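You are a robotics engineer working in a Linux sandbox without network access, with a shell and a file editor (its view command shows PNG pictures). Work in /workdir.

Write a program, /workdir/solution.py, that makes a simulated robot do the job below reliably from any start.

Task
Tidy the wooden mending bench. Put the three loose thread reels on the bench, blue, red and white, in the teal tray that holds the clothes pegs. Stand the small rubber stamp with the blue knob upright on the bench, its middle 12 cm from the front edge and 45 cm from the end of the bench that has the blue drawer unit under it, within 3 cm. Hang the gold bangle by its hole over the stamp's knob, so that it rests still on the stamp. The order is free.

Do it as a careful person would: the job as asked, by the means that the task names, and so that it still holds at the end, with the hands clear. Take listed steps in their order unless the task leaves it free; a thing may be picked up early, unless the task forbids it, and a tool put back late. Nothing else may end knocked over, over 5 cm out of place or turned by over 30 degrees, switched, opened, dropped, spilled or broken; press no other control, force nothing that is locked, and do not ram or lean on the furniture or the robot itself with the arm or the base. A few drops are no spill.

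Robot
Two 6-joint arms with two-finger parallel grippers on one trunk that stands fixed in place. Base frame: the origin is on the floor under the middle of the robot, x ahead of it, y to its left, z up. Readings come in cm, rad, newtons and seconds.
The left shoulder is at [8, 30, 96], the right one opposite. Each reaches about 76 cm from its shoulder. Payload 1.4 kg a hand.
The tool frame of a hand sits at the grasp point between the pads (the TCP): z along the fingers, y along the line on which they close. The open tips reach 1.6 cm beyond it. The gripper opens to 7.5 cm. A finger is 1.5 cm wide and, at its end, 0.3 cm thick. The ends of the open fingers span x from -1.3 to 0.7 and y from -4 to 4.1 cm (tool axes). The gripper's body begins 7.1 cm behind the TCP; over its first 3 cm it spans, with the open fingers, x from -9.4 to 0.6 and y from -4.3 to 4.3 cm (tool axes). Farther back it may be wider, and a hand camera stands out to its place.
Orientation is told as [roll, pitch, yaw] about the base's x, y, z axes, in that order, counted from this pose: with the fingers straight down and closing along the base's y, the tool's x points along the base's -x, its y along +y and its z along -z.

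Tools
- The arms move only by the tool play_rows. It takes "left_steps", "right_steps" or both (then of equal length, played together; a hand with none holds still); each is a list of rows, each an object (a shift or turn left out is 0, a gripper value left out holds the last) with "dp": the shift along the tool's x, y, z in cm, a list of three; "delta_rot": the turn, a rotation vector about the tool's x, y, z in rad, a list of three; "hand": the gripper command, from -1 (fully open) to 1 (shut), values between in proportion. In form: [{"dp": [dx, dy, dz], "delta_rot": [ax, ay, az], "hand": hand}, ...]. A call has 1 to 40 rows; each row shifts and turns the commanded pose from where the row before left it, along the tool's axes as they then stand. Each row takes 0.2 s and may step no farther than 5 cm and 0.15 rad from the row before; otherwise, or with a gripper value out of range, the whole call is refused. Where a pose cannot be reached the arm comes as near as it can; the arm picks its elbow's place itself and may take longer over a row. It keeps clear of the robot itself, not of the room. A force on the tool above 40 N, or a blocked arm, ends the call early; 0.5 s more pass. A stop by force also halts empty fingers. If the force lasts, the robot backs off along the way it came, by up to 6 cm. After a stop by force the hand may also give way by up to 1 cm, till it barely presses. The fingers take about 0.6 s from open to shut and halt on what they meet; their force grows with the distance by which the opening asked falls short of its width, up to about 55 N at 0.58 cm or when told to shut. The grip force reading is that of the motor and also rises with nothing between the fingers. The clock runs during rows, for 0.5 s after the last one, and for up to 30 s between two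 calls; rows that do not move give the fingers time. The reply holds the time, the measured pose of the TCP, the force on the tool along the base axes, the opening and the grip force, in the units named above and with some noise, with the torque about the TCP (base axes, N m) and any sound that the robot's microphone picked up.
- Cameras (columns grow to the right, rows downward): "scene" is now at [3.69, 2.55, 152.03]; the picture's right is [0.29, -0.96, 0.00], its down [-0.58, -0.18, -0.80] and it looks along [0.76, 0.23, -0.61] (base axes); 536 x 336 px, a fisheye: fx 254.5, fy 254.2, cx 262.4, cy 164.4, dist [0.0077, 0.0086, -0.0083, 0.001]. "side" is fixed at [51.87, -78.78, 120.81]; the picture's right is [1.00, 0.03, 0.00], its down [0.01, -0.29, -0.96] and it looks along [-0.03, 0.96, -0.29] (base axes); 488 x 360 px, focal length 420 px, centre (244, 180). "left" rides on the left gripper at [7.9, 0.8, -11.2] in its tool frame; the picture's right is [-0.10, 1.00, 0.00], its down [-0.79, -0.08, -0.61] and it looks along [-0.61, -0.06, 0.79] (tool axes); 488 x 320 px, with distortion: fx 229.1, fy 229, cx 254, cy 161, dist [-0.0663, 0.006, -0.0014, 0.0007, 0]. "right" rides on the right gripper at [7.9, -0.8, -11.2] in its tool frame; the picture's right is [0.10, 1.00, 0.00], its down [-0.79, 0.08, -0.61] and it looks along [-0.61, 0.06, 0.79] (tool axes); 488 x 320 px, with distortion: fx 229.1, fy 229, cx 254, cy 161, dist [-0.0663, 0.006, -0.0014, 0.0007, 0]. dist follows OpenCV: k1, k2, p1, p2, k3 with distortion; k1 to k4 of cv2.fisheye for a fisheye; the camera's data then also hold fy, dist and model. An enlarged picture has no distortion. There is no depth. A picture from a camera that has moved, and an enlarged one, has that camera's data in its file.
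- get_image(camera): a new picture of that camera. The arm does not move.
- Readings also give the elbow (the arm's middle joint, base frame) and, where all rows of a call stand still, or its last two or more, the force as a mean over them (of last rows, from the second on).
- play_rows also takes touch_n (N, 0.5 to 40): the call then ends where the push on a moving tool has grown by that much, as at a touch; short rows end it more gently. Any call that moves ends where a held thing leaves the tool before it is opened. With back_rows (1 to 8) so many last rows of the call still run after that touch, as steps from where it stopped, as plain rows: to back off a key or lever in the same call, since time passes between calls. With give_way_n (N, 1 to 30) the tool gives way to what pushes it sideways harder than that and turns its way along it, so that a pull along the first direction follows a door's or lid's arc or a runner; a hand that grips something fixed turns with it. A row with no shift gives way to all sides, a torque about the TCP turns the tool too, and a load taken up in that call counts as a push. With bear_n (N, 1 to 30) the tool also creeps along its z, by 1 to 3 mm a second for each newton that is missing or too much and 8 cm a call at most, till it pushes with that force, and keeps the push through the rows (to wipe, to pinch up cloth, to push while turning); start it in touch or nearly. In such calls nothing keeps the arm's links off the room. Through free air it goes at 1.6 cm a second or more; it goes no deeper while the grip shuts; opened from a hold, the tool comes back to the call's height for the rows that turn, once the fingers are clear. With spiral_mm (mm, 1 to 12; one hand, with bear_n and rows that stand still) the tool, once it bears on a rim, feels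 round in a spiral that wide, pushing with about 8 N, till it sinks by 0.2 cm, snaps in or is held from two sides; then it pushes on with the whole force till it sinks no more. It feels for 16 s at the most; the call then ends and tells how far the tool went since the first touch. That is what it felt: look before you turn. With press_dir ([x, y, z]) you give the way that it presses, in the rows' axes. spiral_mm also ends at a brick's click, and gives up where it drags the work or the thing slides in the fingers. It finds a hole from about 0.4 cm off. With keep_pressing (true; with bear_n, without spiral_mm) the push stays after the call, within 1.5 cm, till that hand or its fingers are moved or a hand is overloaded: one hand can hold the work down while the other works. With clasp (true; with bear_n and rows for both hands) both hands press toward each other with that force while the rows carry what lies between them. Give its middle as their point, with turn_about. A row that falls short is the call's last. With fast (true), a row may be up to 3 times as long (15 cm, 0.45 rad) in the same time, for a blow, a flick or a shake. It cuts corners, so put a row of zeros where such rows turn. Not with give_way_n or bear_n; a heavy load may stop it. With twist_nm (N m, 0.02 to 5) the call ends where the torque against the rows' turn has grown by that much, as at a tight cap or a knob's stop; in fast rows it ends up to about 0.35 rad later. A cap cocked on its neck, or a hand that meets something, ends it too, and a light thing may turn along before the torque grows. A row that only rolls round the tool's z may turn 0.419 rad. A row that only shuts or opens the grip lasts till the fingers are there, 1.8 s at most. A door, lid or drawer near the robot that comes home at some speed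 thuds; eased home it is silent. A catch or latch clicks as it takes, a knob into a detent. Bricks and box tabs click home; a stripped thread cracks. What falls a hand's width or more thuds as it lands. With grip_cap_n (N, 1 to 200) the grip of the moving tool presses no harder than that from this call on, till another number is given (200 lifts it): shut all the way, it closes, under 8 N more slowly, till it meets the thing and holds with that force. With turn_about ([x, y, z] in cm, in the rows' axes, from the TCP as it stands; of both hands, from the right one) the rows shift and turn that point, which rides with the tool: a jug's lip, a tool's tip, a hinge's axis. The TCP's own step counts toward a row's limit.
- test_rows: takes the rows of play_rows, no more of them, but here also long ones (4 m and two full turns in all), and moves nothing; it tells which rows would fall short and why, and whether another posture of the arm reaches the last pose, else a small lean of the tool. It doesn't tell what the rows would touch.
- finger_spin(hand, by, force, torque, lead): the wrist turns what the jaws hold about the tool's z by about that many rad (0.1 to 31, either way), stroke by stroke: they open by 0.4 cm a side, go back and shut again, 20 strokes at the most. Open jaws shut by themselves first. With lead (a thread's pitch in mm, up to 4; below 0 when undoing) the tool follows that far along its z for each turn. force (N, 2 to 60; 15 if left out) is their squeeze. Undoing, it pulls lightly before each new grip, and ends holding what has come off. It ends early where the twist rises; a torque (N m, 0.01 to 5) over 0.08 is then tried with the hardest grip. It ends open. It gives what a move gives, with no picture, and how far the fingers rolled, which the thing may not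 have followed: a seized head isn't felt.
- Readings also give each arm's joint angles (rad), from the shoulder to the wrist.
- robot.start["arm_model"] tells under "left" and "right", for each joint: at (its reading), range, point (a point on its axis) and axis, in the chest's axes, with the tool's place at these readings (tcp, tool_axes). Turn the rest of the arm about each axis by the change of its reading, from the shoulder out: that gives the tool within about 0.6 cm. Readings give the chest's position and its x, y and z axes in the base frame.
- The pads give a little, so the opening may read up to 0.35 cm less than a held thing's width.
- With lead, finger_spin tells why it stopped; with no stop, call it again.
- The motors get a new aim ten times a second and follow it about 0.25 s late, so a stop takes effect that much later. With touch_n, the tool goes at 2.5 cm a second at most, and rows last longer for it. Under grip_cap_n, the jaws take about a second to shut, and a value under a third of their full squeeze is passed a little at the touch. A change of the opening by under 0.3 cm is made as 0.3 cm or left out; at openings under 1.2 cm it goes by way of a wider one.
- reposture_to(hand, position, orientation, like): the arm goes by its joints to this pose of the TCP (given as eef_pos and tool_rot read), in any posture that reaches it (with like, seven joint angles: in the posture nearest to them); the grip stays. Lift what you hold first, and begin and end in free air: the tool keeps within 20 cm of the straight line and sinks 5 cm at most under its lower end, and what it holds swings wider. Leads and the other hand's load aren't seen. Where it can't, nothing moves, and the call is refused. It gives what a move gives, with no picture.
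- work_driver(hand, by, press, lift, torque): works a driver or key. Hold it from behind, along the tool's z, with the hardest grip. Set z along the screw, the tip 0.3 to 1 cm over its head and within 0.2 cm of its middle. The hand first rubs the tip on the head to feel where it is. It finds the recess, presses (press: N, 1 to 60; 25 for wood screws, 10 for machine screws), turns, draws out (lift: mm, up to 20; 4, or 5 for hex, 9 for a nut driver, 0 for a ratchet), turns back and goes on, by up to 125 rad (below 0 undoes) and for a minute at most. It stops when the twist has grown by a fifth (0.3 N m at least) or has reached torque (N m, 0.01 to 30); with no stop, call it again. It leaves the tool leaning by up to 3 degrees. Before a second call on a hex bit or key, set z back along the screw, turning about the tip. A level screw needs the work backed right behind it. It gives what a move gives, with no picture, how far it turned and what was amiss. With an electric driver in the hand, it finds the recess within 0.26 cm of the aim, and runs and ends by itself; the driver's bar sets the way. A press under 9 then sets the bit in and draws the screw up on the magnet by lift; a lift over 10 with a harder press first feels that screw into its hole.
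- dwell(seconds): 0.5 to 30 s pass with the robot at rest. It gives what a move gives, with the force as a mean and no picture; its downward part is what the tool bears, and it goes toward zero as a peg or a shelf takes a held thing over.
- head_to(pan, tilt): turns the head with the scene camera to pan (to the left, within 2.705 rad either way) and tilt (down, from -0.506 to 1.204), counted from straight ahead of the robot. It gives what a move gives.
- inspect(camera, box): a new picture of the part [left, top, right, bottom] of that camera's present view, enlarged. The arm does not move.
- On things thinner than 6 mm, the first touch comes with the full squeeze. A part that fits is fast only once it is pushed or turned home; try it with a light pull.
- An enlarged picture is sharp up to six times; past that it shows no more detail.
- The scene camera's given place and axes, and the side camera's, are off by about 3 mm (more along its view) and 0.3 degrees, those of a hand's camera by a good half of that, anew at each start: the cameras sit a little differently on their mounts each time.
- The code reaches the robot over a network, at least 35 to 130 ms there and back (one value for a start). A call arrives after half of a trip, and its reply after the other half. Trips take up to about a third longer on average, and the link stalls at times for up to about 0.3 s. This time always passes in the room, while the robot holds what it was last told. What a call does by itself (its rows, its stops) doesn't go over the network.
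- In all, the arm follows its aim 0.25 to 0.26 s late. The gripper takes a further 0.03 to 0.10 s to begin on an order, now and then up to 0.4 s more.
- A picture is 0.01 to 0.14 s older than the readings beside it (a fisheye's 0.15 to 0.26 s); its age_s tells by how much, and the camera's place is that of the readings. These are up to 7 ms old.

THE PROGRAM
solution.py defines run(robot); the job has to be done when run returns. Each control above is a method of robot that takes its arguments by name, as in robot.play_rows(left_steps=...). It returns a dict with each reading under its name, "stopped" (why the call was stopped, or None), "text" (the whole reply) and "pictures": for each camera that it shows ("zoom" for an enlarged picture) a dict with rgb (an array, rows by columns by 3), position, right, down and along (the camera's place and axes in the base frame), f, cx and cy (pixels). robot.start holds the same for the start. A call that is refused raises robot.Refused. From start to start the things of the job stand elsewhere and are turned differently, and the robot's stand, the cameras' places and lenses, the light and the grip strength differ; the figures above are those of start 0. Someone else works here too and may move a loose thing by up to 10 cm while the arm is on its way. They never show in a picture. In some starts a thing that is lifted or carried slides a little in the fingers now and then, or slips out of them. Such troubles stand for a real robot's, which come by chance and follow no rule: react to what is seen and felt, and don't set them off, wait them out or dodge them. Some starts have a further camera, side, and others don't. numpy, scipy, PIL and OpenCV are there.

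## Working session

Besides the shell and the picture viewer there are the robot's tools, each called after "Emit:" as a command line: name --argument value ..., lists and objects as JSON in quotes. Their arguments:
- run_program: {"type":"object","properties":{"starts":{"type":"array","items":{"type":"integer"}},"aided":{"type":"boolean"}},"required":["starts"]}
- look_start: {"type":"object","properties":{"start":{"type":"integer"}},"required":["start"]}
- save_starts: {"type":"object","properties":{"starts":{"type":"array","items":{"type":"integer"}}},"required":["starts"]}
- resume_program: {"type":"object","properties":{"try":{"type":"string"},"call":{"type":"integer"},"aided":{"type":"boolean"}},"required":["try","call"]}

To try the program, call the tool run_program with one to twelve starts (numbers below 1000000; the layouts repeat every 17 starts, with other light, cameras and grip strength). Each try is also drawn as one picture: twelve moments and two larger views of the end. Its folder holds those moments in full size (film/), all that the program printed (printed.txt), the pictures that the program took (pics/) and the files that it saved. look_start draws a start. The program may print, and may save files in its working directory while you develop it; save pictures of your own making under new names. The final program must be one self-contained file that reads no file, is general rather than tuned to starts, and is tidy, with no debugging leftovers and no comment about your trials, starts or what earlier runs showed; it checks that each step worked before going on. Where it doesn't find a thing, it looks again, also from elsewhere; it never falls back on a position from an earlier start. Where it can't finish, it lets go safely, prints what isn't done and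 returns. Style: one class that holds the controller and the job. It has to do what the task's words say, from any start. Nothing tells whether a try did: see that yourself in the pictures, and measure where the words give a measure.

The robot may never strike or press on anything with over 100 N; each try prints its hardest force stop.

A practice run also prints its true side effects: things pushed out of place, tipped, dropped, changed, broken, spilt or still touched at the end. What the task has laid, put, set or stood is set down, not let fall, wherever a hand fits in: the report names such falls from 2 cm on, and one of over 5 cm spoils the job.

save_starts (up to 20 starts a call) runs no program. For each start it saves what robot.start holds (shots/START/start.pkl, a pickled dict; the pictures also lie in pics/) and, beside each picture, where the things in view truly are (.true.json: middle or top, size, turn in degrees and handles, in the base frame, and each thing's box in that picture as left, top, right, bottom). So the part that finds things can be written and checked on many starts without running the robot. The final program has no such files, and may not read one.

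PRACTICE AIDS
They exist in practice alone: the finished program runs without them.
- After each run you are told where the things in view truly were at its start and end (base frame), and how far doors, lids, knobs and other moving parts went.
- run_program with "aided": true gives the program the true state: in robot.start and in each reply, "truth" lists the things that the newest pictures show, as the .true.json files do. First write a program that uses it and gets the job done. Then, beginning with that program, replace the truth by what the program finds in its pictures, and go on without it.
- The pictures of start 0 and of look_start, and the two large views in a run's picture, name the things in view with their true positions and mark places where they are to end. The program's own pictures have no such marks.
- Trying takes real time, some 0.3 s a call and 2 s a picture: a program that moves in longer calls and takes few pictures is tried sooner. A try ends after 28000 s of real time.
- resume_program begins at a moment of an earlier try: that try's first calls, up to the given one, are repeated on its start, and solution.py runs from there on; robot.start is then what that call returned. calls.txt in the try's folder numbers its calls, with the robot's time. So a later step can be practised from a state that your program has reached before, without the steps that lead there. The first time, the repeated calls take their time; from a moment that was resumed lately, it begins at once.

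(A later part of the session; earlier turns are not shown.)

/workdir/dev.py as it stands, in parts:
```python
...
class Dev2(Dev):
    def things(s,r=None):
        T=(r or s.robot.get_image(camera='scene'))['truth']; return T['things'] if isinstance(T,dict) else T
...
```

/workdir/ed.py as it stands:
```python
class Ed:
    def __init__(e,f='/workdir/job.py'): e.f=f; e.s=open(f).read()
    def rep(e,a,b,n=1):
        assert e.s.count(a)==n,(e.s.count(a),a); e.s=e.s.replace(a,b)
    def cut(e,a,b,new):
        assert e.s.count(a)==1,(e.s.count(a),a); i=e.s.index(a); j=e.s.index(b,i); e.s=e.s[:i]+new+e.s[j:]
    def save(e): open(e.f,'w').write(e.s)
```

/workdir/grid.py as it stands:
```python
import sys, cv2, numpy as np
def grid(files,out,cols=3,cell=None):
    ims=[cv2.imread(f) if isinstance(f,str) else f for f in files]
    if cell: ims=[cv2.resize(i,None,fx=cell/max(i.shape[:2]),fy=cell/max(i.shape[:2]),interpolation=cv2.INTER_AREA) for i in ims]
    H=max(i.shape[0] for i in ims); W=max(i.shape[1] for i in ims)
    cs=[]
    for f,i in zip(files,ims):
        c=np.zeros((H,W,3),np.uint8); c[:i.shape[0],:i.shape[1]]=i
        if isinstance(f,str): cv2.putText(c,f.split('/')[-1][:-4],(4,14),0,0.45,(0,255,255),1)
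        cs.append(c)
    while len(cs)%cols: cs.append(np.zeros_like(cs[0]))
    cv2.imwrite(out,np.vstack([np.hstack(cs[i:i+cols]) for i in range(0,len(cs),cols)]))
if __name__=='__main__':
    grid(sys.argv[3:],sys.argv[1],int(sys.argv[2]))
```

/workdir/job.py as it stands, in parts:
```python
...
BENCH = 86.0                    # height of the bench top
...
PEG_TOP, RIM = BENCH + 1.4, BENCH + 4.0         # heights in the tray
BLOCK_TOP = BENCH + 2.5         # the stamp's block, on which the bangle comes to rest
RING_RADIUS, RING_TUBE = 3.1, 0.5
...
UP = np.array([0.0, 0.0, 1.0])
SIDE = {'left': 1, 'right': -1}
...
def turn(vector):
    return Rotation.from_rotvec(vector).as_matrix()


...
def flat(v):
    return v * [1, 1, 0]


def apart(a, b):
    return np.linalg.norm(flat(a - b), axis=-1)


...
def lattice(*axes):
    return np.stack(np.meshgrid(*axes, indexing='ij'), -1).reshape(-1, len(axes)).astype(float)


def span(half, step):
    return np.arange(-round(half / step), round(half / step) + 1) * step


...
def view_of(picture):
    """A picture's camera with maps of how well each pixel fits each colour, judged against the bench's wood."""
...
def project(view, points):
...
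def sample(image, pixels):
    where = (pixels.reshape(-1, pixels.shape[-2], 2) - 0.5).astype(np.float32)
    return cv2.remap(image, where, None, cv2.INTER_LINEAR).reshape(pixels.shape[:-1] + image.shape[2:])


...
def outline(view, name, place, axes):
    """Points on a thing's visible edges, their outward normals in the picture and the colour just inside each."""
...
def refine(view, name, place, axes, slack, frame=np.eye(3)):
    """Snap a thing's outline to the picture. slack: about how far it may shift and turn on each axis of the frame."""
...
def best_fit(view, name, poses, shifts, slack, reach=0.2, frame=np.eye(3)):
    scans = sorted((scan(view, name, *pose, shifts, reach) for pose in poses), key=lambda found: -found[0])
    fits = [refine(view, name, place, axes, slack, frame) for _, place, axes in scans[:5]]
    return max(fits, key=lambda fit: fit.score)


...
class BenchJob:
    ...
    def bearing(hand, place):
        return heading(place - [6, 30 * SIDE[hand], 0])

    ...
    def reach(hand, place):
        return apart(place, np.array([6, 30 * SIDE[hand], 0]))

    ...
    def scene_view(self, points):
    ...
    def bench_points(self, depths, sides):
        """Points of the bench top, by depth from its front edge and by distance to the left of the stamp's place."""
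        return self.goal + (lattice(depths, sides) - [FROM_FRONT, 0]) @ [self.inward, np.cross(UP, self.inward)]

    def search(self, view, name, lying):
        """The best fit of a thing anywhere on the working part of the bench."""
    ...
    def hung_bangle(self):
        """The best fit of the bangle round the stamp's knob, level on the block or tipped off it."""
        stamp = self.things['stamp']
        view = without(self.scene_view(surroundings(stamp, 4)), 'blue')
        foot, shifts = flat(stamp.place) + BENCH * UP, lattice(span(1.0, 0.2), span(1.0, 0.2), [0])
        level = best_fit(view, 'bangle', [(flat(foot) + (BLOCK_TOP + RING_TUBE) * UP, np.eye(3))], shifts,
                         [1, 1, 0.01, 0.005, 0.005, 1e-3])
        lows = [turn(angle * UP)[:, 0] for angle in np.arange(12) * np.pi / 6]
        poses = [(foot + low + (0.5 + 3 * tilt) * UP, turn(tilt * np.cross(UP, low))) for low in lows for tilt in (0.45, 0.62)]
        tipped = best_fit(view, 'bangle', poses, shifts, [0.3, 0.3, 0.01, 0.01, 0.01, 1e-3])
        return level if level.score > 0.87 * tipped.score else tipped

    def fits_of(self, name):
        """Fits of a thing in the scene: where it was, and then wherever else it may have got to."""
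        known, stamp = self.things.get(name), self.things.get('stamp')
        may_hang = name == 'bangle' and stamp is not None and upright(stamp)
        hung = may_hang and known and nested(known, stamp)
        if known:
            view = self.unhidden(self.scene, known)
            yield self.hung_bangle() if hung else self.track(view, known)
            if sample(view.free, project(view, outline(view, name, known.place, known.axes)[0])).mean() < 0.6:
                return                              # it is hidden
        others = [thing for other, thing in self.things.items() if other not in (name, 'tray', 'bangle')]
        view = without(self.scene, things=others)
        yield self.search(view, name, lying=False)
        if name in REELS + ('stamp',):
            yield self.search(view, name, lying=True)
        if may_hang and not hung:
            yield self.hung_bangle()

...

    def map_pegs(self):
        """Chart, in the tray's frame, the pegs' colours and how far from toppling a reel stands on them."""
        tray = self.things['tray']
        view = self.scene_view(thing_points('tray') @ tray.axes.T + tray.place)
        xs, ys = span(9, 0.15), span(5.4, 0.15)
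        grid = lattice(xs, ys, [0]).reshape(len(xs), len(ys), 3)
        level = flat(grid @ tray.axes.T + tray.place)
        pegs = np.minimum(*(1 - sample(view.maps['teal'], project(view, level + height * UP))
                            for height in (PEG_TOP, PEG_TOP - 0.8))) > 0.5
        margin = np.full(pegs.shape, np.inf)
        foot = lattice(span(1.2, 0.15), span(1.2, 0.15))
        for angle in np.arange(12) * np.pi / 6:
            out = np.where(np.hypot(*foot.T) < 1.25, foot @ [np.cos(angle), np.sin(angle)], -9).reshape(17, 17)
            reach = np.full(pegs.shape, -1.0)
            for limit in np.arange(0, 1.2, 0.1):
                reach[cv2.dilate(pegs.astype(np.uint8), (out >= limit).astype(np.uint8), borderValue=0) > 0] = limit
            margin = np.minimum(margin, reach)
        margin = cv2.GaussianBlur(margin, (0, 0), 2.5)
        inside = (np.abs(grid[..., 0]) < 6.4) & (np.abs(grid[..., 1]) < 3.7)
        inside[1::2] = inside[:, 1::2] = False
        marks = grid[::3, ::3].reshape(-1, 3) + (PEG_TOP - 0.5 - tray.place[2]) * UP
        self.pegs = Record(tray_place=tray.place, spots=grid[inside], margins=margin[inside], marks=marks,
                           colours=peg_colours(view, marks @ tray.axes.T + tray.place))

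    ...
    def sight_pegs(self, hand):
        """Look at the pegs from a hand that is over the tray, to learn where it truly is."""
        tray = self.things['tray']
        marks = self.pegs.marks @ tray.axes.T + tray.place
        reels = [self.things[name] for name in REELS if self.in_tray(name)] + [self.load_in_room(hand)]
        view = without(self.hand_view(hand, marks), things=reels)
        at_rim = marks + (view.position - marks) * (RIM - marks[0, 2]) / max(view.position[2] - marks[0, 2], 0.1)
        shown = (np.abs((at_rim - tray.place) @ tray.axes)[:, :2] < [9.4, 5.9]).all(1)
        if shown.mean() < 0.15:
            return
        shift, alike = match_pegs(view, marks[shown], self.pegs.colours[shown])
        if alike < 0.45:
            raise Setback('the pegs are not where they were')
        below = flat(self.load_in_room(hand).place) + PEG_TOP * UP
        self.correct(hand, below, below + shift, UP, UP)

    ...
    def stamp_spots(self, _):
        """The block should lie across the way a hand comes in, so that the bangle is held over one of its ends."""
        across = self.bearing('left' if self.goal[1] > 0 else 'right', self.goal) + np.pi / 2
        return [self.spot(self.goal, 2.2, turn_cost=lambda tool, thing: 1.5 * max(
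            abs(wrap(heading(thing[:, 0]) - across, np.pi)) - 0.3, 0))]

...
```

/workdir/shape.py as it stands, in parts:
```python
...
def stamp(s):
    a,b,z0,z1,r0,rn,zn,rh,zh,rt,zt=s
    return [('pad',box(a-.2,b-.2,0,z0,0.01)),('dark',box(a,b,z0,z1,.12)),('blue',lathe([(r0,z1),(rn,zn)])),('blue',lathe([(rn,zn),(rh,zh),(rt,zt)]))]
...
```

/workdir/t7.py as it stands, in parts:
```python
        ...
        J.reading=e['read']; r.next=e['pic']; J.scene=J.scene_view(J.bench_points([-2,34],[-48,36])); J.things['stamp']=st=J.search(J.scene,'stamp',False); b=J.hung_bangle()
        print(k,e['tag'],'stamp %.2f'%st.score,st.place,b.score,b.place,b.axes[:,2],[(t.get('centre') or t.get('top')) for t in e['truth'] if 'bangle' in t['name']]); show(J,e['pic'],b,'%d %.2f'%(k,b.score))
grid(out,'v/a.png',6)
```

View /workdir/v/b.png

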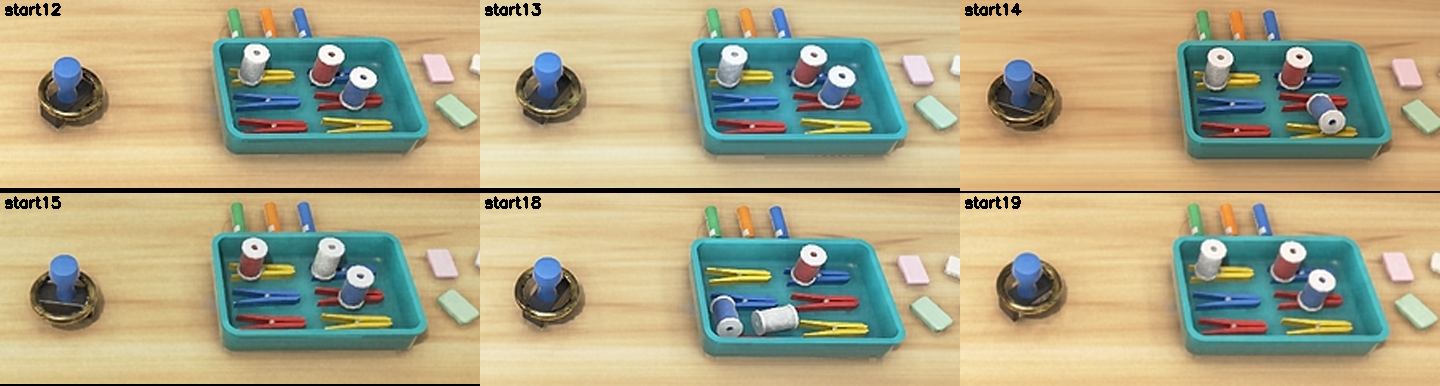

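View /workdir/v/a.png

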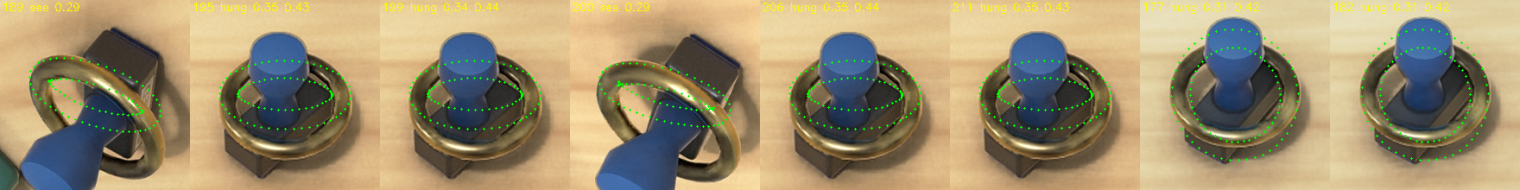

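```bash
cd /workdir && python - <<'E'
from ed import Ed
e=Ed(); rep,cut=e.rep,e.cut
cut("        foot, shifts = flat(stamp.place) + BENCH * UP","    def fits_of(",'''        foot, shifts = flat(stamp.place) + BENCH * UP, lattice(span(0.9, 0.3), span(0.9, 0.3), [0])
        level = [refine(view, 'bangle', flat(foot) + (BLOCK_TOP + RING_TUBE) * UP + shift, np.eye(3),
                        [1, 1, 0.01, 0.003, 0.003, 1e-3]) for shift in shifts[::2]]
        lows = [turn(angle * UP)[:, 0] for angle in np.arange(12) * np.pi / 6]
        poses = [(foot + low + (RING_TUBE + 3 * tilt) * UP, turn(tilt * np.cross(UP, low)))
                 for low in lows for tilt in (0.45, 0.62)]
        tipped = best_fit(view, 'bangle', poses, shifts, [0.3, 0.3, 0.01, 0.01, 0.01, 1e-3])
        level = max(level, key=lambda fit: fit.score)
        self.dbg = level.score, tipped.score
        return level if level.score > 0.85 * tipped.score else tipped

''')
cut("        pegs = np.minimum(*(1 - sample(view.maps['teal']","        margin = np.full(pegs.shape",'''        top, side = level + PEG_TOP * UP, level + (PEG_TOP - 0.8) * UP
        pegs = sample(view.maps['teal'], project(view, top)) < 0.5
        pegs &= (sample(view.maps['teal'], project(view, side)) < 0.5) | ~self.over_rim(view.position, side)
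''')
rep("""        inside = (np.abs(grid[..., 0]) < 6.4) & (np.abs(grid[..., 1]) < 3.7)
        inside[1::2] = inside[:, 1::2] = False
""","""        inside = (np.abs(grid[..., 0]) < 6.4) & (np.abs(grid[..., 1]) < 3.9)
""")
rep("    def map_pegs(self):",'''    def over_rim(self, eye, points):
        """Which of these points in the tray the eye sees over its rim."""
        tray = self.things['tray']
        at_rim = points + (eye - points) * (RIM - points[..., 2:]) / np.maximum(eye[2] - points[..., 2:], 0.1)
        return (np.abs((at_rim - tray.place) @ tray.axes)[..., :2] < [9.4, 5.9]).all(-1)

    def map_pegs(self):''')
cut("        at_rim = marks + (view","        if shown.mean()","        shown = self.over_rim(view.position, marks)\n")
rep("across = self.bearing('left' if self.goal[1] > 0 else 'right', self.goal) + np.pi / 2",
"""hand = min(SIDE, key=lambda hand: self.reach(hand, self.things.get('bangle', self.things['stamp']).place))
        across = self.bearing(hand, self.goal) + np.pi / 2""")
e.save()
E
cat > t8.py <<'E'
import pickle,glob,sys,time
from job import *
from grid import grid
np.set_printoptions(precision=2,suppress=True,linewidth=200)
class Fake:
    def __init__(s,start): s.start=start; s.next=None
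    def inspect(s,**k): return {'pictures':{'zoom':s.next}}
def nums(l): return np.array(l.split('[')[1].split(']')[0].split(),float)
out=[]
for run in sorted(glob.glob('runs/01[01]_*')):
    st,c=pickle.load(open(f'{run}/calls.pkl','rb')); r=Fake(st); J=BenchJob(r); L=open(run+'/log.txt').read().split('\n')
    J.goal=nums([l for l in L if l.startswith('goal')][0]); J.inward=np.array([1.,0,0])
    n=int([l for l in L if l.startswith('   hung#')][-1].split('#')[1].split()[0])
    J.head=view_of([x for x in c if x[0]=='get_image'][-1][2]['pictures']['scene']); J.reading=[x for x in c if x[0]=='dwell'][-1][2]
    r.next=c[n-1][2]['pictures']['zoom']; J.things['stamp']=Record(name='stamp',place=nums([l for l in L if l.startswith('  survey')][-1].split('stam')[1]),axes=np.eye(3)); t0=time.time(); b=J.hung_bangle(); print(run,np.array(J.dbg),b.place,'%.1f'%(time.time()-t0),end=' ')
    Z=[x[2]['pictures']['zoom'] for x in c[:10] if x[0]=='inspect']; J.reading=c[3][2]; r.next=Z[1]; J.things={}; J.scene=J.scene_view(J.bench_points([-2,34],[-48,36])); J.things['tray']=tray=J.search(J.scene,'tray',False); r.next=Z[-1]; J.map_pegs()
    P=flat(J.pegs.spots@tray.axes.T); m=J.pegs.margins.copy(); S=[]
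    for _ in range(6): k=m.argmax(); S.append('%.1f,%.1f:%.2f'%(*P[k][:2],m[k])); m[apart(P,P[k])<3]=-9
    print(' '.join(S))
    v=view_of(Z[-1]); im=Z[-1]['rgb'][:,:,::-1].copy()
    for u,mm in zip(project(v,P+flat(tray.place)+PEG_TOP*UP),J.pegs.margins):
        if mm>J.pegs.margins.max()-.15: cv2.circle(im,tuple(u.astype(int)),1,(255,255,255),-1)
    for u in project(v,outline(v,'tray',tray.place,tray.axes)[0]): cv2.circle(im,tuple(u.astype(int)),1,(0,0,255),-1)
    out.append(im[120:420,30:510])
grid(out[:6],'v/a.png',3)
E
python t8.py; sed -i 's/,b.score,b.place/,np.array(J.dbg),b.place/' t7.py; python t7.py | grep done | cut -c1-90; python t8.py >/dev/null
```

```text
runs/010_start10 [0.56 0.37] [45.18  4.67 89.  ] 0.3 -3.7,-2.3:0.65 -3.8,6.3:0.64 -0.3,-2.3:0.59 3.3,6.3:0.55 -0.3,6.3:0.55 3.3,-2.2:0.54
runs/010_start6 [0.47 0.37] [49.34  8.89 89.  ] 0.3 -0.3,-2.4:0.61 -3.7,-2.3:0.59 -3.8,6.3:0.59 -0.3,6.3:0.57 3.3,6.3:0.56 3.3,-2.2:0.56
runs/010_start7 [0.43 0.36] [49.19  4.75 89.  ] 0.3 -0.1,-2.1:0.61 3.3,6.3:0.59 -3.7,-2.0:0.59 3.3,-2.2:0.58 -3.8,6.3:0.56 -0.2,6.3:0.54
runs/010_start8 [0.45 0.39] [44.8   5.02 89.  ] 0.3 -3.8,6.3:0.65 -3.7,-2.3:0.65 3.1,6.3:0.59 3.2,-2.2:0.59 -0.3,-2.1:0.58 -0.3,6.3:0.54
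runs/011_start12 [0.44 0.43] [49.76 -0.86 89.  ] 0.3 -0.3,-2.1:0.60 -3.7,-2.0:0.60 -3.8,6.3:0.57 3.2,6.3:0.57 3.3,-1.9:0.56 -0.4,6.3:0.54
runs/011_start13 [0.44 0.42] [50.35 -1.11 89.  ] 0.3 -0.1,-2.0:0.60 -3.7,-2.0:0.59 -3.8,6.3:0.59 3.3,-2.1:0.58 3.3,6.3:0.56 -0.3,6.3:0.54
runs/011_start14 [0.52 0.41] [49.96  5.54 89.  ] 0.3 3.1,6.3:0.60 -0.3,-2.3:0.59 -3.7,-2.0:0.59 3.2,-2.1:0.58 -3.8,6.3:0.57 -0.3,6.3:0.54
runs/011_start15 [0.49 0.41] [48.94  4.57 89.  ] 0.3 -0.3,-2.3:0.59 3.1,6.3:0.59 -3.7,-2.0:0.59 3.2,-2.1:0.58 -3.8,6.3:0.56 -0.3,6.3:0.54
runs/011_start18 [0.43 0.43] [44.71 -0.81 89.  ] 0.3 -3.7,6.3:0.68 -3.8,-1.9:0.67 -0.3,-1.9:0.57 3.1,-2.0:0.57 3.3,6.3:0.55 -3.8,-5.1:0.53
runs/011_start19 [0.49 0.42] [46.19 -0.46 89.  ] 0.2 -3.7,6.3:0.65 -3.8,-2.1:0.60 -0.3,-2.2:0.59 3.1,-2.1:0.58 3.2,6.3:0.56 -3.8,-5.2:0.53
runs/011_start20 [0.53 0.41] [49.09  4.77 89.  ] 0.2 3.1,6.3:0.60 -0.3,-2.4:0.60 3.2,-2.1:0.59 -3.7,-2.0:0.59 -0.3,6.3:0.54 -3.8,6.3:0.54
runs/011_start21 [0.48 0.4 ] [45.19  4.19 89.  ] 0.3 -3.7,-2.1:0.65 -3.8,6.3:0.65 -0.3,-2.3:0.59 3.3,6.3:0.57 -0.3,6.3:0.55 3.3,-2.2:0.55
1 done stamp 0.54 [44.9   0.41 89.8 ] [0.24 0.55] [46.01  1.03 88.36] [0.29 0.5  0.82] [[4
2 done stamp 0.53 [45.04  0.25 89.8 ] [0.49 0.43] [44.8   0.02 89.  ] [0. 0. 1.] [[45.0, 0
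4 done stamp 0.51 [44.71  5.44 89.8 ] [0.3  0.43] [44.8   6.51 88.36] [-0.29  0.5   0.82] 
5 done stamp 0.22 [49.73 -2.15 89.8 ] [0.11 0.17] [51.2  -1.03 88.36] [0.5  0.29 0.81] [[4
6 done stamp 0.59 [49.98  9.94 89.8 ] [0.52 0.35] [50.35 10.34 89.  ] [0. 0. 1.] [[50.3, 1
9 done stamp 0.54 [50.08  5.72 89.8 ] [0.32 0.44] [49.52  6.5  87.85] [-0.37  0.22  0.9 ] 
```

View /workdir/v/a.png

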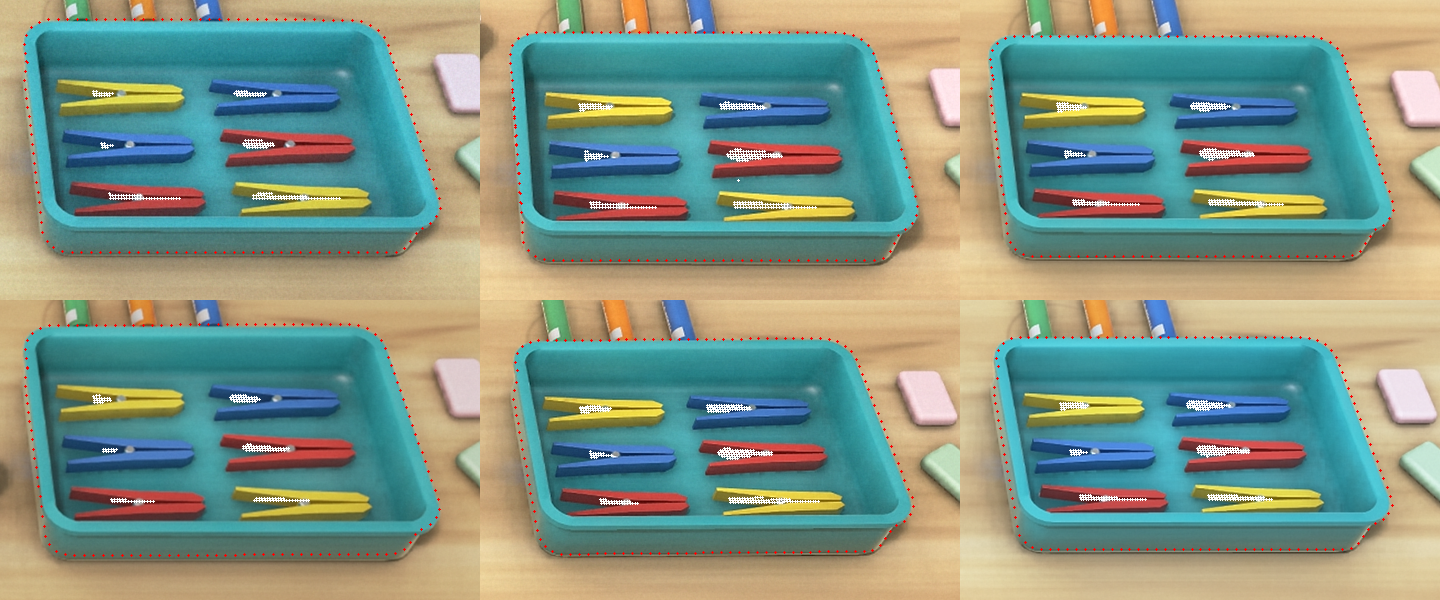

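```bash
cd /workdir && wc job.py && sed -n 1,420p job.py
```

```text
 1130  7193 60400 job.py
"""Tidy the mending bench: reels into the peg tray, the stamp to its place, the bangle over the stamp's knob.

The scene camera finds the bench edges and the things by fitting their outlines. The hand cameras fit the same
outlines from close by, which tells where a hand truly is and how a thing sits in it. Lengths are in cm.
"""
from types import SimpleNamespace as Record

import cv2
import numpy as np
from scipy.spatial.transform import Rotation

BENCH = 86.0                    # height of the bench top
BENCH_FACE = 3.3                # its thickness
FROM_FRONT, FROM_END = 12.0, 45.0
PEG_TOP, RIM = BENCH + 1.4, BENCH + 4.0         # heights in the tray
BLOCK_TOP = BENCH + 2.5         # the stamp's block, on which the bangle comes to rest
RING_RADIUS, RING_TUBE = 3.1, 0.5
TRAVEL_HEIGHT = BENCH + 11.5    # an empty hand clears everything at this height
FOUND = 0.4                     # least score of an outline that counts as the thing
TRIES = 6
UP = np.array([0.0, 0.0, 1.0])
SIDE = {'left': 1, 'right': -1}
REELS = ('blue reel', 'red reel', 'white reel')


class Setback(Exception):
    """A step did not work out; the job looks again and goes on from what it sees."""


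def turn(vector):
    return Rotation.from_rotvec(vector).as_matrix()


def turn_of(matrix):
    return Rotation.from_matrix(matrix).as_rotvec()


def unit(v):
    return v / (np.linalg.norm(v, axis=-1, keepdims=True) + 1e-9)


def turn_between(a, b):
    """The shortest rotation vector that takes the direction a to b."""
    axis = np.cross(a, b)
    return unit(axis) * np.arctan2(np.linalg.norm(axis), a @ b)


def flat(v):
    return v * [1, 1, 0]


def apart(a, b):
    return np.linalg.norm(flat(a - b), axis=-1)


def heading(v):
    return np.arctan2(v[1], v[0])


def wrap(angle, period=2 * np.pi):
    return (angle + period / 2) % period - period / 2


def ramp(x, zero, one):
    return np.clip((x - zero) / (one - zero), 0, 1)


def lattice(*axes):
    return np.stack(np.meshgrid(*axes, indexing='ij'), -1).reshape(-1, len(axes)).astype(float)


def span(half, step):
    return np.arange(-round(half / step), round(half / step) + 1) * step


def tool_axes(yaw, pitch, roll=0.0):
    """Fingers down, pitched forward, rolled about the level forward line and turned about the vertical."""
    return turn(yaw * UP) @ turn([roll, 0, 0]) @ turn([0, -pitch, 0]) @ np.diag([-1.0, 1, -1])


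def blend(start, end, share):
    return start[0] + share * (end[0] - start[0]), start[1] @ turn(share * turn_of(start[1].T @ end[1]))


def between(start, end, step):
    """Evenly spaced poses that lead from start to end."""
    length, angle = np.linalg.norm(end[0] - start[0]), np.linalg.norm(turn_of(start[1].T @ end[1]))
    count = int(np.ceil(max(1, length / step, angle / 0.09)))
    return [blend(start, end, i / count) for i in range(1, count + 1)]


def rounded(half_x, half_y, *levels):
    """Corners of a convex solid: arcs of each (radius, height) about a rectangle's corners."""
    a = (np.arange(24) + 0.5) * np.pi / 12
    c, s = np.cos(a), np.sin(a)
    return np.vstack([np.c_[half_x * np.sign(c) + r * c, half_y * np.sign(s) + r * s, 0 * a + z] for r, z in levels])


def reel_parts(colour):
    foot = [('hole', rounded(0, 0, (0.38, -2))), ('white', rounded(0, 0, (1.33, -2), (1.33, -1.72)))]
    head = [(kind, corners * [1, 1, -1]) for kind, corners in foot[::-1]]
    return foot + [(colour, rounded(0, 0, (1.2, -1.72), (1.2, 1.72)))] + head


# What the cameras see: coloured convex parts about each thing's middle, from the foot up.
PARTS = {
    **{name: reel_parts(name.split()[0]) for name in REELS},
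    'stamp': [('dark', np.vstack([rounded(2.6, 0.95, (0.1, -3.8)),
                                  rounded(2.78, 1.12, (0.2, -3.4), (0.2, -1.45), (0.05, -1.3))])),
              ('blue', rounded(0, 0, (1.1, -1.3), (0.8, 0.33))),
              ('blue', rounded(0, 0, (0.8, 0.33), (1.54, 2.33), (1.39, 3.58), (0.2, 3.8)))],
    'tray': [('teal', rounded(8.6, 5.1, (1.2, -2), (1.4, -1.7), (1.4, 1.4))),
             ('teal', rounded(8.6, 5.1, (1.75, 1.4), (1.75, 1.75)))],
}
# What the hands keep clear of: prisms as (half x, half y, corner radius, half wall or 0 if solid, bottom, top).
SOLIDS = {
    **{name: [(0, 0, 1.35, 0, -2, 2)] for name in REELS},
    'stamp': [(2.8, 1.15, 0.2, 0, -3.8, -1.3), (0, 0, 1.55, 0, -1.3, 3.8)],
    'bangle': [(0, 0, RING_RADIUS, RING_TUBE, -RING_TUBE, RING_TUBE)],
    'tray': [(8.6, 5.1, 1.35, 0.4, -2, 2), (8.6, 5.1, 1, 0, -2, -0.6)],
}
# A finger from its tip back: (tool z, its far edge in tool x, thickness).
FINGER = np.array([(1.6, -0.5, 0.3), (0, -1.7, 0.6), (-1, -2.6, 0.8), (-2, -3.6, 1.2), (-3, -4.7, 1.6),
                   (-4, -6, 2.1), (-5, -9.4, 2.5), (-7, -9.4, 2.5)])


def finger_points(opening, side):
    return np.array([(x, side * (opening / 2 + y), z) for z, far, thick in FINGER
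                     for x in np.linspace(far, 0.6, 4) for y in (0, thick)])


def tips_at(place, axes, opening, height):
    """The tool's place, shifted along its fingers so that their lowest point is at this height."""
    tips = np.vstack([finger_points(opening, 1), finger_points(opening, -1)]) @ axes.T + place
    return place + (height - tips[:, 2].min()) * axes[:, 2] / axes[2, 2]


def hand_points(opening):
    body = lattice([-9, -5, -1, 2.5], [-4.3, 0, 4.3], [-8, -11, -14])
    camera = lattice([4.5, 7, 10], [-2.2, 0, 2.2], [-13.3, -10.7])
    return np.vstack([finger_points(opening, 1), finger_points(opening, -1), body, camera])


def thing_points(name):
    return np.vstack([rounded(x, y, (r + wall, low), (r + wall, high)) for x, y, r, wall, low, high in SOLIDS[name]])


def surroundings(thing, margin):
    points = thing_points(thing.name) @ thing.axes.T
    return thing.place + points + margin * unit(points)


def distance_to(thing, points):
    local = (points - thing.place) @ thing.axes
    gaps = []
    for half_x, half_y, radius, wall, low, high in SOLIDS[thing.name]:
        out = np.linalg.norm(np.maximum(np.abs(local[..., :2]) - [half_x, half_y], 0), axis=-1) - radius
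        out = np.abs(out) - wall if wall else out
        over = np.maximum(low - local[..., 2], local[..., 2] - high)
        gaps.append(np.hypot(np.maximum(out, 0), np.maximum(over, 0)) + np.minimum(np.maximum(out, over), 0))
    return np.min(gaps, 0)


def half_height(name, axes):
    return -(thing_points(name) @ axes.T)[:, 2].min()


def nested(a, b):
    """Whether one thing is in or round the other: a reel in the tray, or the stamp in the bangle."""
    if a.name == 'tray' or b.name == 'tray':
        axes = a.axes if a.name == 'tray' else b.axes
        return bool((np.abs((a.place - b.place) @ axes)[:2] < [9, 5.6]).all())
    return {a.name, b.name} == {'stamp', 'bangle'} and apart(a.place, b.place) < RING_RADIUS - RING_TUBE


def upright(thing):
    return abs(thing.axes[2, 2]) > 0.75


def camera_of(picture):
    return Record(position=np.array(picture['position'], float), model=picture.get('model'), dist=picture.get('dist'),
                  axes=np.array([picture['right'], picture['down'], picture['along']], float).T,
                  focal=np.array([picture['f'], picture.get('fy', picture['f'])]),
                  centre=np.array([picture['cx'], picture['cy']]), size=np.array(picture['rgb'].shape[1::-1]))


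def view_of(picture):
    """A picture's camera with maps of how well each pixel fits each colour, judged against the bench's wood."""
    view = camera_of(picture)
    view.rgb = cv2.GaussianBlur(picture['rgb'].astype(np.float32), (0, 0), 0.8)
    log = np.log(view.rgb + 8)
    tone = np.dstack([log[..., 0] - log[..., 1], log[..., 2] - log[..., 1], log.mean(2)])
    few = tone[::4, ::4].reshape(-1, 3)
    woody = few[(np.abs(few[:, 0] - 0.15) < 0.3) & (np.abs(few[:, 1] + 0.38) < 0.24) & (few[:, 2] > 4.2)]
    wood = np.array([0.15, -0.28, 5.05])
    for width in (0.25, 0.1, 0.06, 0.06):
        near = woody[np.abs(woody[:, :2] - wood[:2]).max(1) < width]
        if len(near) > 50:
            wood = np.median(near, 0)
    red, blue, light = np.moveaxis(tone - wood.astype(np.float32), 2, 0)
    view.light = np.ascontiguousarray(light)
    view.free = np.ones_like(view.light)
    view.maps = {
        'wood': ramp(abs(blue), 0.12, 0.05) * ramp(abs(red), 0.2, 0.1),
        'white': (ramp(blue, 0.05, 0.15) * ramp(blue, 0.46, 0.36) * ramp(abs(red + 0.13), 0.3, 0.17)
                  * ramp(light, -1.3, -0.8)),
        'red': ramp(red, 0.1, 0.35) * ramp(blue, 0, 0.1),
        'blue': ramp(blue, 0.38, 0.52),
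        'dark': (ramp(light, -0.5, -0.95) * ramp(abs(red + 0.1), 0.45, 0.3) * ramp(blue, -0.02, 0.08)
                 * (1 - ramp(blue, 0.38, 0.52) * ramp(light, -1.3, -1))),
        'gold': (np.maximum(ramp(blue, -0.04, -0.14), ramp(light, -0.35, -0.85) * ramp(blue, 0.16, 0.06))
                 * ramp(blue, -0.65, -0.5)),
        'hole': ramp(light - cv2.blur(view.light, (21, 21)), 0, -0.3),
        'yellow': ramp(blue, -0.3, -0.55),
        'teal': ramp(red, -0.27, -0.5) * ramp(blue, 0.52, 0.42) * ramp(blue, 0.05, 0.13)}
    return view


def project(view, points):
    local = (points - view.position) @ view.axes
    xy = local[..., :2] / np.maximum(local[..., 2:], 1.0)
    if view.model == 'fisheye':
        r = np.linalg.norm(xy, axis=-1, keepdims=True) + 1e-9
        angle = np.arctan(r)
        xy = xy * angle * np.polyval([*view.dist[::-1], 1], angle ** 2) / r
    elif view.model:
        xy = xy * (1 + view.dist[0] * np.minimum((xy ** 2).sum(-1, keepdims=True), 2))
    return xy * view.focal + view.centre


def sample(image, pixels):
    where = (pixels.reshape(-1, pixels.shape[-2], 2) - 0.5).astype(np.float32)
    return cv2.remap(image, where, None, cv2.INTER_LINEAR).reshape(pixels.shape[:-1] + image.shape[2:])


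def hide(view, points):
    """Mark the part of the picture that these points cover as telling nothing."""
    hull = cv2.convexHull(np.clip(project(view, points), -5000, 5000).astype(np.int32))
    cv2.fillConvexPoly(view.free, hull, 0)
    cv2.polylines(view.free, [hull], True, 0, 7)


def without(view, colour=None, things=()):
    """The view with everything of this colour, and these things, marked as telling nothing."""
    view = Record(**{**vars(view), 'free': view.free.copy()})
    if colour:
        view.free *= 1 - cv2.dilate(view.maps[colour], np.ones((5, 5)))
    for thing in things:
        hide(view, surroundings(thing, 0.1))
    return view


def outline(view, name, place, axes):
    """Points on a thing's visible edges, their outward normals in the picture and the colour just inside each."""
    eye = (view.position - place) @ axes
    if name == 'bangle':
        a = np.arange(48) * np.pi / 24
        spoke = np.c_[np.cos(a), np.sin(a), 0 * a]
        out = unit(np.cross(eye - RING_RADIUS * spoke, np.cross(UP, spoke)))
        out = np.vstack([out, -out])
        points = (RING_RADIUS * np.vstack([spoke, spoke]) + RING_TUBE * out) @ axes.T + place
        return points, unit(project(view, points + 0.01 * out @ axes.T) - project(view, points)), np.full(96, 'gold')
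    parts = PARTS[name][::1 if eye[2] > 0 else -1]
    scale = view.focal[0] / np.linalg.norm(eye)
    hulls = []
    for _, corners in parts:
        corners = corners @ axes.T + place
        pixels = project(view, corners)
        order = cv2.convexHull(pixels.astype(np.float32), returnPoints=False)[:, 0]
        sides = np.roll(pixels[order], -1, 0) - pixels[order]
        hulls.append((corners[order], pixels[order], unit(sides[:, ::-1] * [1, -1]), np.hypot(*sides.T)))
    found = []
    for k, (corners, _, normals, lengths) in enumerate(hulls):
        ends = np.r_[0, np.cumsum(lengths)]
        along = np.linspace(0, ends[-1], int(np.clip(ends[-1] / (0.22 * scale), 8, 120)), endpoint=False)
        j = np.searchsorted(ends, along, 'right') - 1
        points = corners[j] + (np.roll(corners, -1, 0) - corners)[j] * ((along - ends[j]) / lengths[j])[:, None]
        beyond = project(view, points) + 0.04 * scale * normals[j]
        seen = np.ones(len(j), bool)
        for other, (_, rim, facing, _) in enumerate(hulls):
            if other > k or (other < k and parts[other][0] == parts[k][0]):
                seen &= (beyond @ facing.T - (rim * facing).sum(1)).max(1) > 0
        found.append((points[seen], normals[j][seen], np.full(seen.sum(), parts[k][0])))
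    return tuple(np.concatenate(column) for column in zip(*found))


def contrast(view, pixels, normals, colours, reach):
    """How much more each edge point shows its colour on the inner side than on the outer."""
    result = np.zeros(pixels.shape[:-1], np.float32)
    for colour in set(colours):
        own = colours == colour
        at, step = pixels[..., own, :], normals[own] * reach
        result[..., own] = sample(view.maps[colour], at - step) - sample(view.maps[colour], at + step)
    return result * sample(view.free, pixels)


def scan(view, name, place, axes, shifts, reach):
    """The score and pose of the best of these shifts of a thing."""
    points, normals, colours = outline(view, name, place, axes)
    scale = view.focal[0] / np.linalg.norm(view.position - place)
    pixels = project(view, points[::2] + shifts[:, None])
    scores = contrast(view, pixels, normals[::2], colours[::2], max(reach * scale, 2)).mean(1)
    return scores.max(), place + shifts[scores.argmax()], axes


def refine(view, name, place, axes, slack, frame=np.eye(3)):
    """Snap a thing's outline to the picture. slack: about how far it may shift and turn on each axis of the frame."""
    slack, total, steps = np.array(slack, float), np.zeros(6), np.linspace(-2, 2, 41)
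    for width in (0.3, 0.3, 0.22, 0.22, 0.15, 0.15, 0.1, 0.1, 0.1):
        points, normals, colours = outline(view, name, place, axes)
        scale = view.focal[0] / np.linalg.norm(view.position - place)
        pixels = project(view, points)
        offsets = steps * max(width * scale, 1.2)
        line = pixels + offsets[:, None, None] * normals
        jump = np.linalg.norm(sample(view.rgb, line + normals) - sample(view.rgb, line - normals), axis=-1)
        jump /= sample(view.rgb, line).mean((0, 2)) + 20
        agree = np.clip(contrast(view, line, normals, colours, max(0.13 * scale, 2)), 0, 1)
        edge = jump / (jump + 0.15) * (0.15 + 0.85 * agree) * sample(view.free, line)
        best = (edge * np.exp(-0.5 * steps[:, None] ** 2)).argmax(0)
        weight, miss = edge[best, np.arange(len(best))], offsets[best] / scale
        motions = [*frame.T, *(np.cross(axis, points - place) for axis in frame.T)]
        slope = np.stack([((project(view, points + 0.01 * m) - pixels) * normals).sum(1) for m in motions], 1)
        slope *= 100 / scale
        change = np.zeros(6)
        for _ in range(4):
            weighted = slope.T * weight / (1 + ((miss - slope @ change) / (0.5 * width)) ** 2) / 0.08 ** 2
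            change = np.linalg.solve(weighted @ slope + np.diag(slack ** -2), weighted @ miss - total / slack ** 2)
        total += change
        place, axes = place + frame @ change[:3], turn(frame @ change[3:]) @ axes
    free = sample(view.free, pixels)
    score = (weight * np.exp(-0.5 * (miss / max(0.1, 1.2 / scale)) ** 2)).sum() / max(free.sum(), 0.45 * len(free))
    if name in REELS:
        axis, eye = axes[:, 2], view.position - place
        thread = project(view, place + 1.2 * unit(eye - axis * (eye @ axis)) + span(1, 0.25)[:, None] * axis)
        shown = sample(view.free, thread)
        fill = (sample(view.maps[name.split()[0]], thread) * shown).sum() / max(shown.sum(), 2)
        score *= ramp(fill, 0, 0.4)
    return Record(name=name, place=place, axes=axes, score=score)


def best_fit(view, name, poses, shifts, slack, reach=0.2, frame=np.eye(3)):
    scans = sorted((scan(view, name, *pose, shifts, reach) for pose in poses), key=lambda found: -found[0])
    fits = [refine(view, name, place, axes, slack, frame) for _, place, axes in scans[:5]]
    return max(fits, key=lambda fit: fit.score)


def peg_colours(view, points):
    pixels = project(view, points)
    return np.stack([sample(view.maps[colour], pixels) for colour in ('red', 'blue', 'yellow')], -1)


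def match_pegs(view, points, colours):
    """The shift of the points at which the view shows these peg colours best, and how alike they then are."""
    shift = np.zeros(3)
    for half, step in ((3.0, 0.6), (0.6, 0.2), (0.2, 0.1)):
        shifts = shift + lattice(*[span(half, step)] * 3)
        free = sample(view.free, project(view, points + shifts[:, None]))[..., None]
        seen = peg_colours(view, points + shifts[:, None])
        alike = 2 * (free * seen * colours).sum((1, 2)) / ((free * (seen ** 2 + colours ** 2)).sum((1, 2)) + 20)
        best = np.argmax(alike - 0.012 * (shifts ** 2).sum(1))
        shift = shifts[best]
    return shift, alike[best]


def bench_edge(view, start, outward, half_length):
    """A point on the edge of the bench top near start, and the direction from it into the bench."""
    along, across = np.cross(UP, outward), span(5, 0.1)
    found = []
    for way in (turn(angle * UP) for angle in span(0.12, 0.006)):
        pixels = project(view, start + across[:, None, None] * (way @ outward)
                         + span(half_length, 0.5)[:, None] * (way @ along))
        wood = (sample(view.maps['wood'], pixels) * ramp(sample(view.light, pixels), -0.7, -0.3)).mean(1)
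        drop = wood[:-6] - wood[6:]
        found.append((drop.max(), start + across[drop.argmax() + 3] * (way @ outward), -way @ outward))
    drop, point, inward = max(found, key=lambda edge: edge[0])
    if drop < 0.3:
        raise Setback('an edge of the bench is not in sight')
    face = max((point - view.position) @ inward, 0) * BENCH_FACE / (view.position[2] - BENCH)
    return point + face * inward, inward        # where the side face shows, the wood seems to reach farther out


class BenchJob:
    def __init__(self, robot):
        self.robot, self.reading = robot, robot.start
        self.arms = {hand: self.arm_of(hand) for hand in SIDE}
        self.aim = {hand: self.read_pose(hand) for hand in SIDE}            # the commanded poses
        self.error = {hand: (np.zeros(3), np.eye(3)) for hand in SIDE}      # true tool pose in the one that is read
        self.sighted = set()                                                # hands whose error has been measured
        self.held = {}                                                      # hand: thing, posed in the tool frame
        self.things = {}
        self.tries = dict.fromkeys(SOLIDS, 0)
        self.failed_grips = []
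        self.head = self.scene = self.inward = self.goal = self.pegs = None

    # ------------------------------------------------------------------ arms

    def arm_of(self, hand):
        """The arm's six joints in the base frame, with a first guess at how far friction makes each one lag."""
        model = {key: np.array(value, float) for key, value in self.reading['arm_model'][hand].items()}
        chest, origin = np.array(self.reading['chest axes']), np.array(self.reading['chest position'])
        used = np.any(model['axis'], axis=1)
        return Record(used=used, zero=model['at'][used], limits=model['range'][used],
                      points=model['point'][used] @ chest + origin, spins=unit(model['axis'][used]) @ chest,
                      tip=model['tcp'] @ chest + origin, axes=(model['tool_axes'] @ chest).T,
                      friction=np.array([2, 10, 6, 6, 4, 1]) / 1000)

    def joints(self, hand):
        return np.array(self.reading[hand + '_joint angles'])[self.arms[hand].used]

    def kinematics(self, hand, joints):
        """For each row of joint angles: the tool's place, its turn, and how each joint moves it (turns times 20)."""
        arm = self.arms[hand]
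        spin, shift, lines = Rotation.identity(len(joints)), 0, []
        for angles, zero, point, way in zip(joints.T, arm.zero, arm.points, arm.spins):
            lines.append((spin.apply(way), spin.apply(point) + shift))
            spin = spin * Rotation.from_rotvec(np.outer(angles - zero, way))
            shift = lines[-1][1] - spin.apply(point)
        tip = spin.apply(arm.tip) + shift
        return tip, spin, np.stack([np.c_[np.cross(way, tip - point), 20 * way] for way, point in lines], 1)
```

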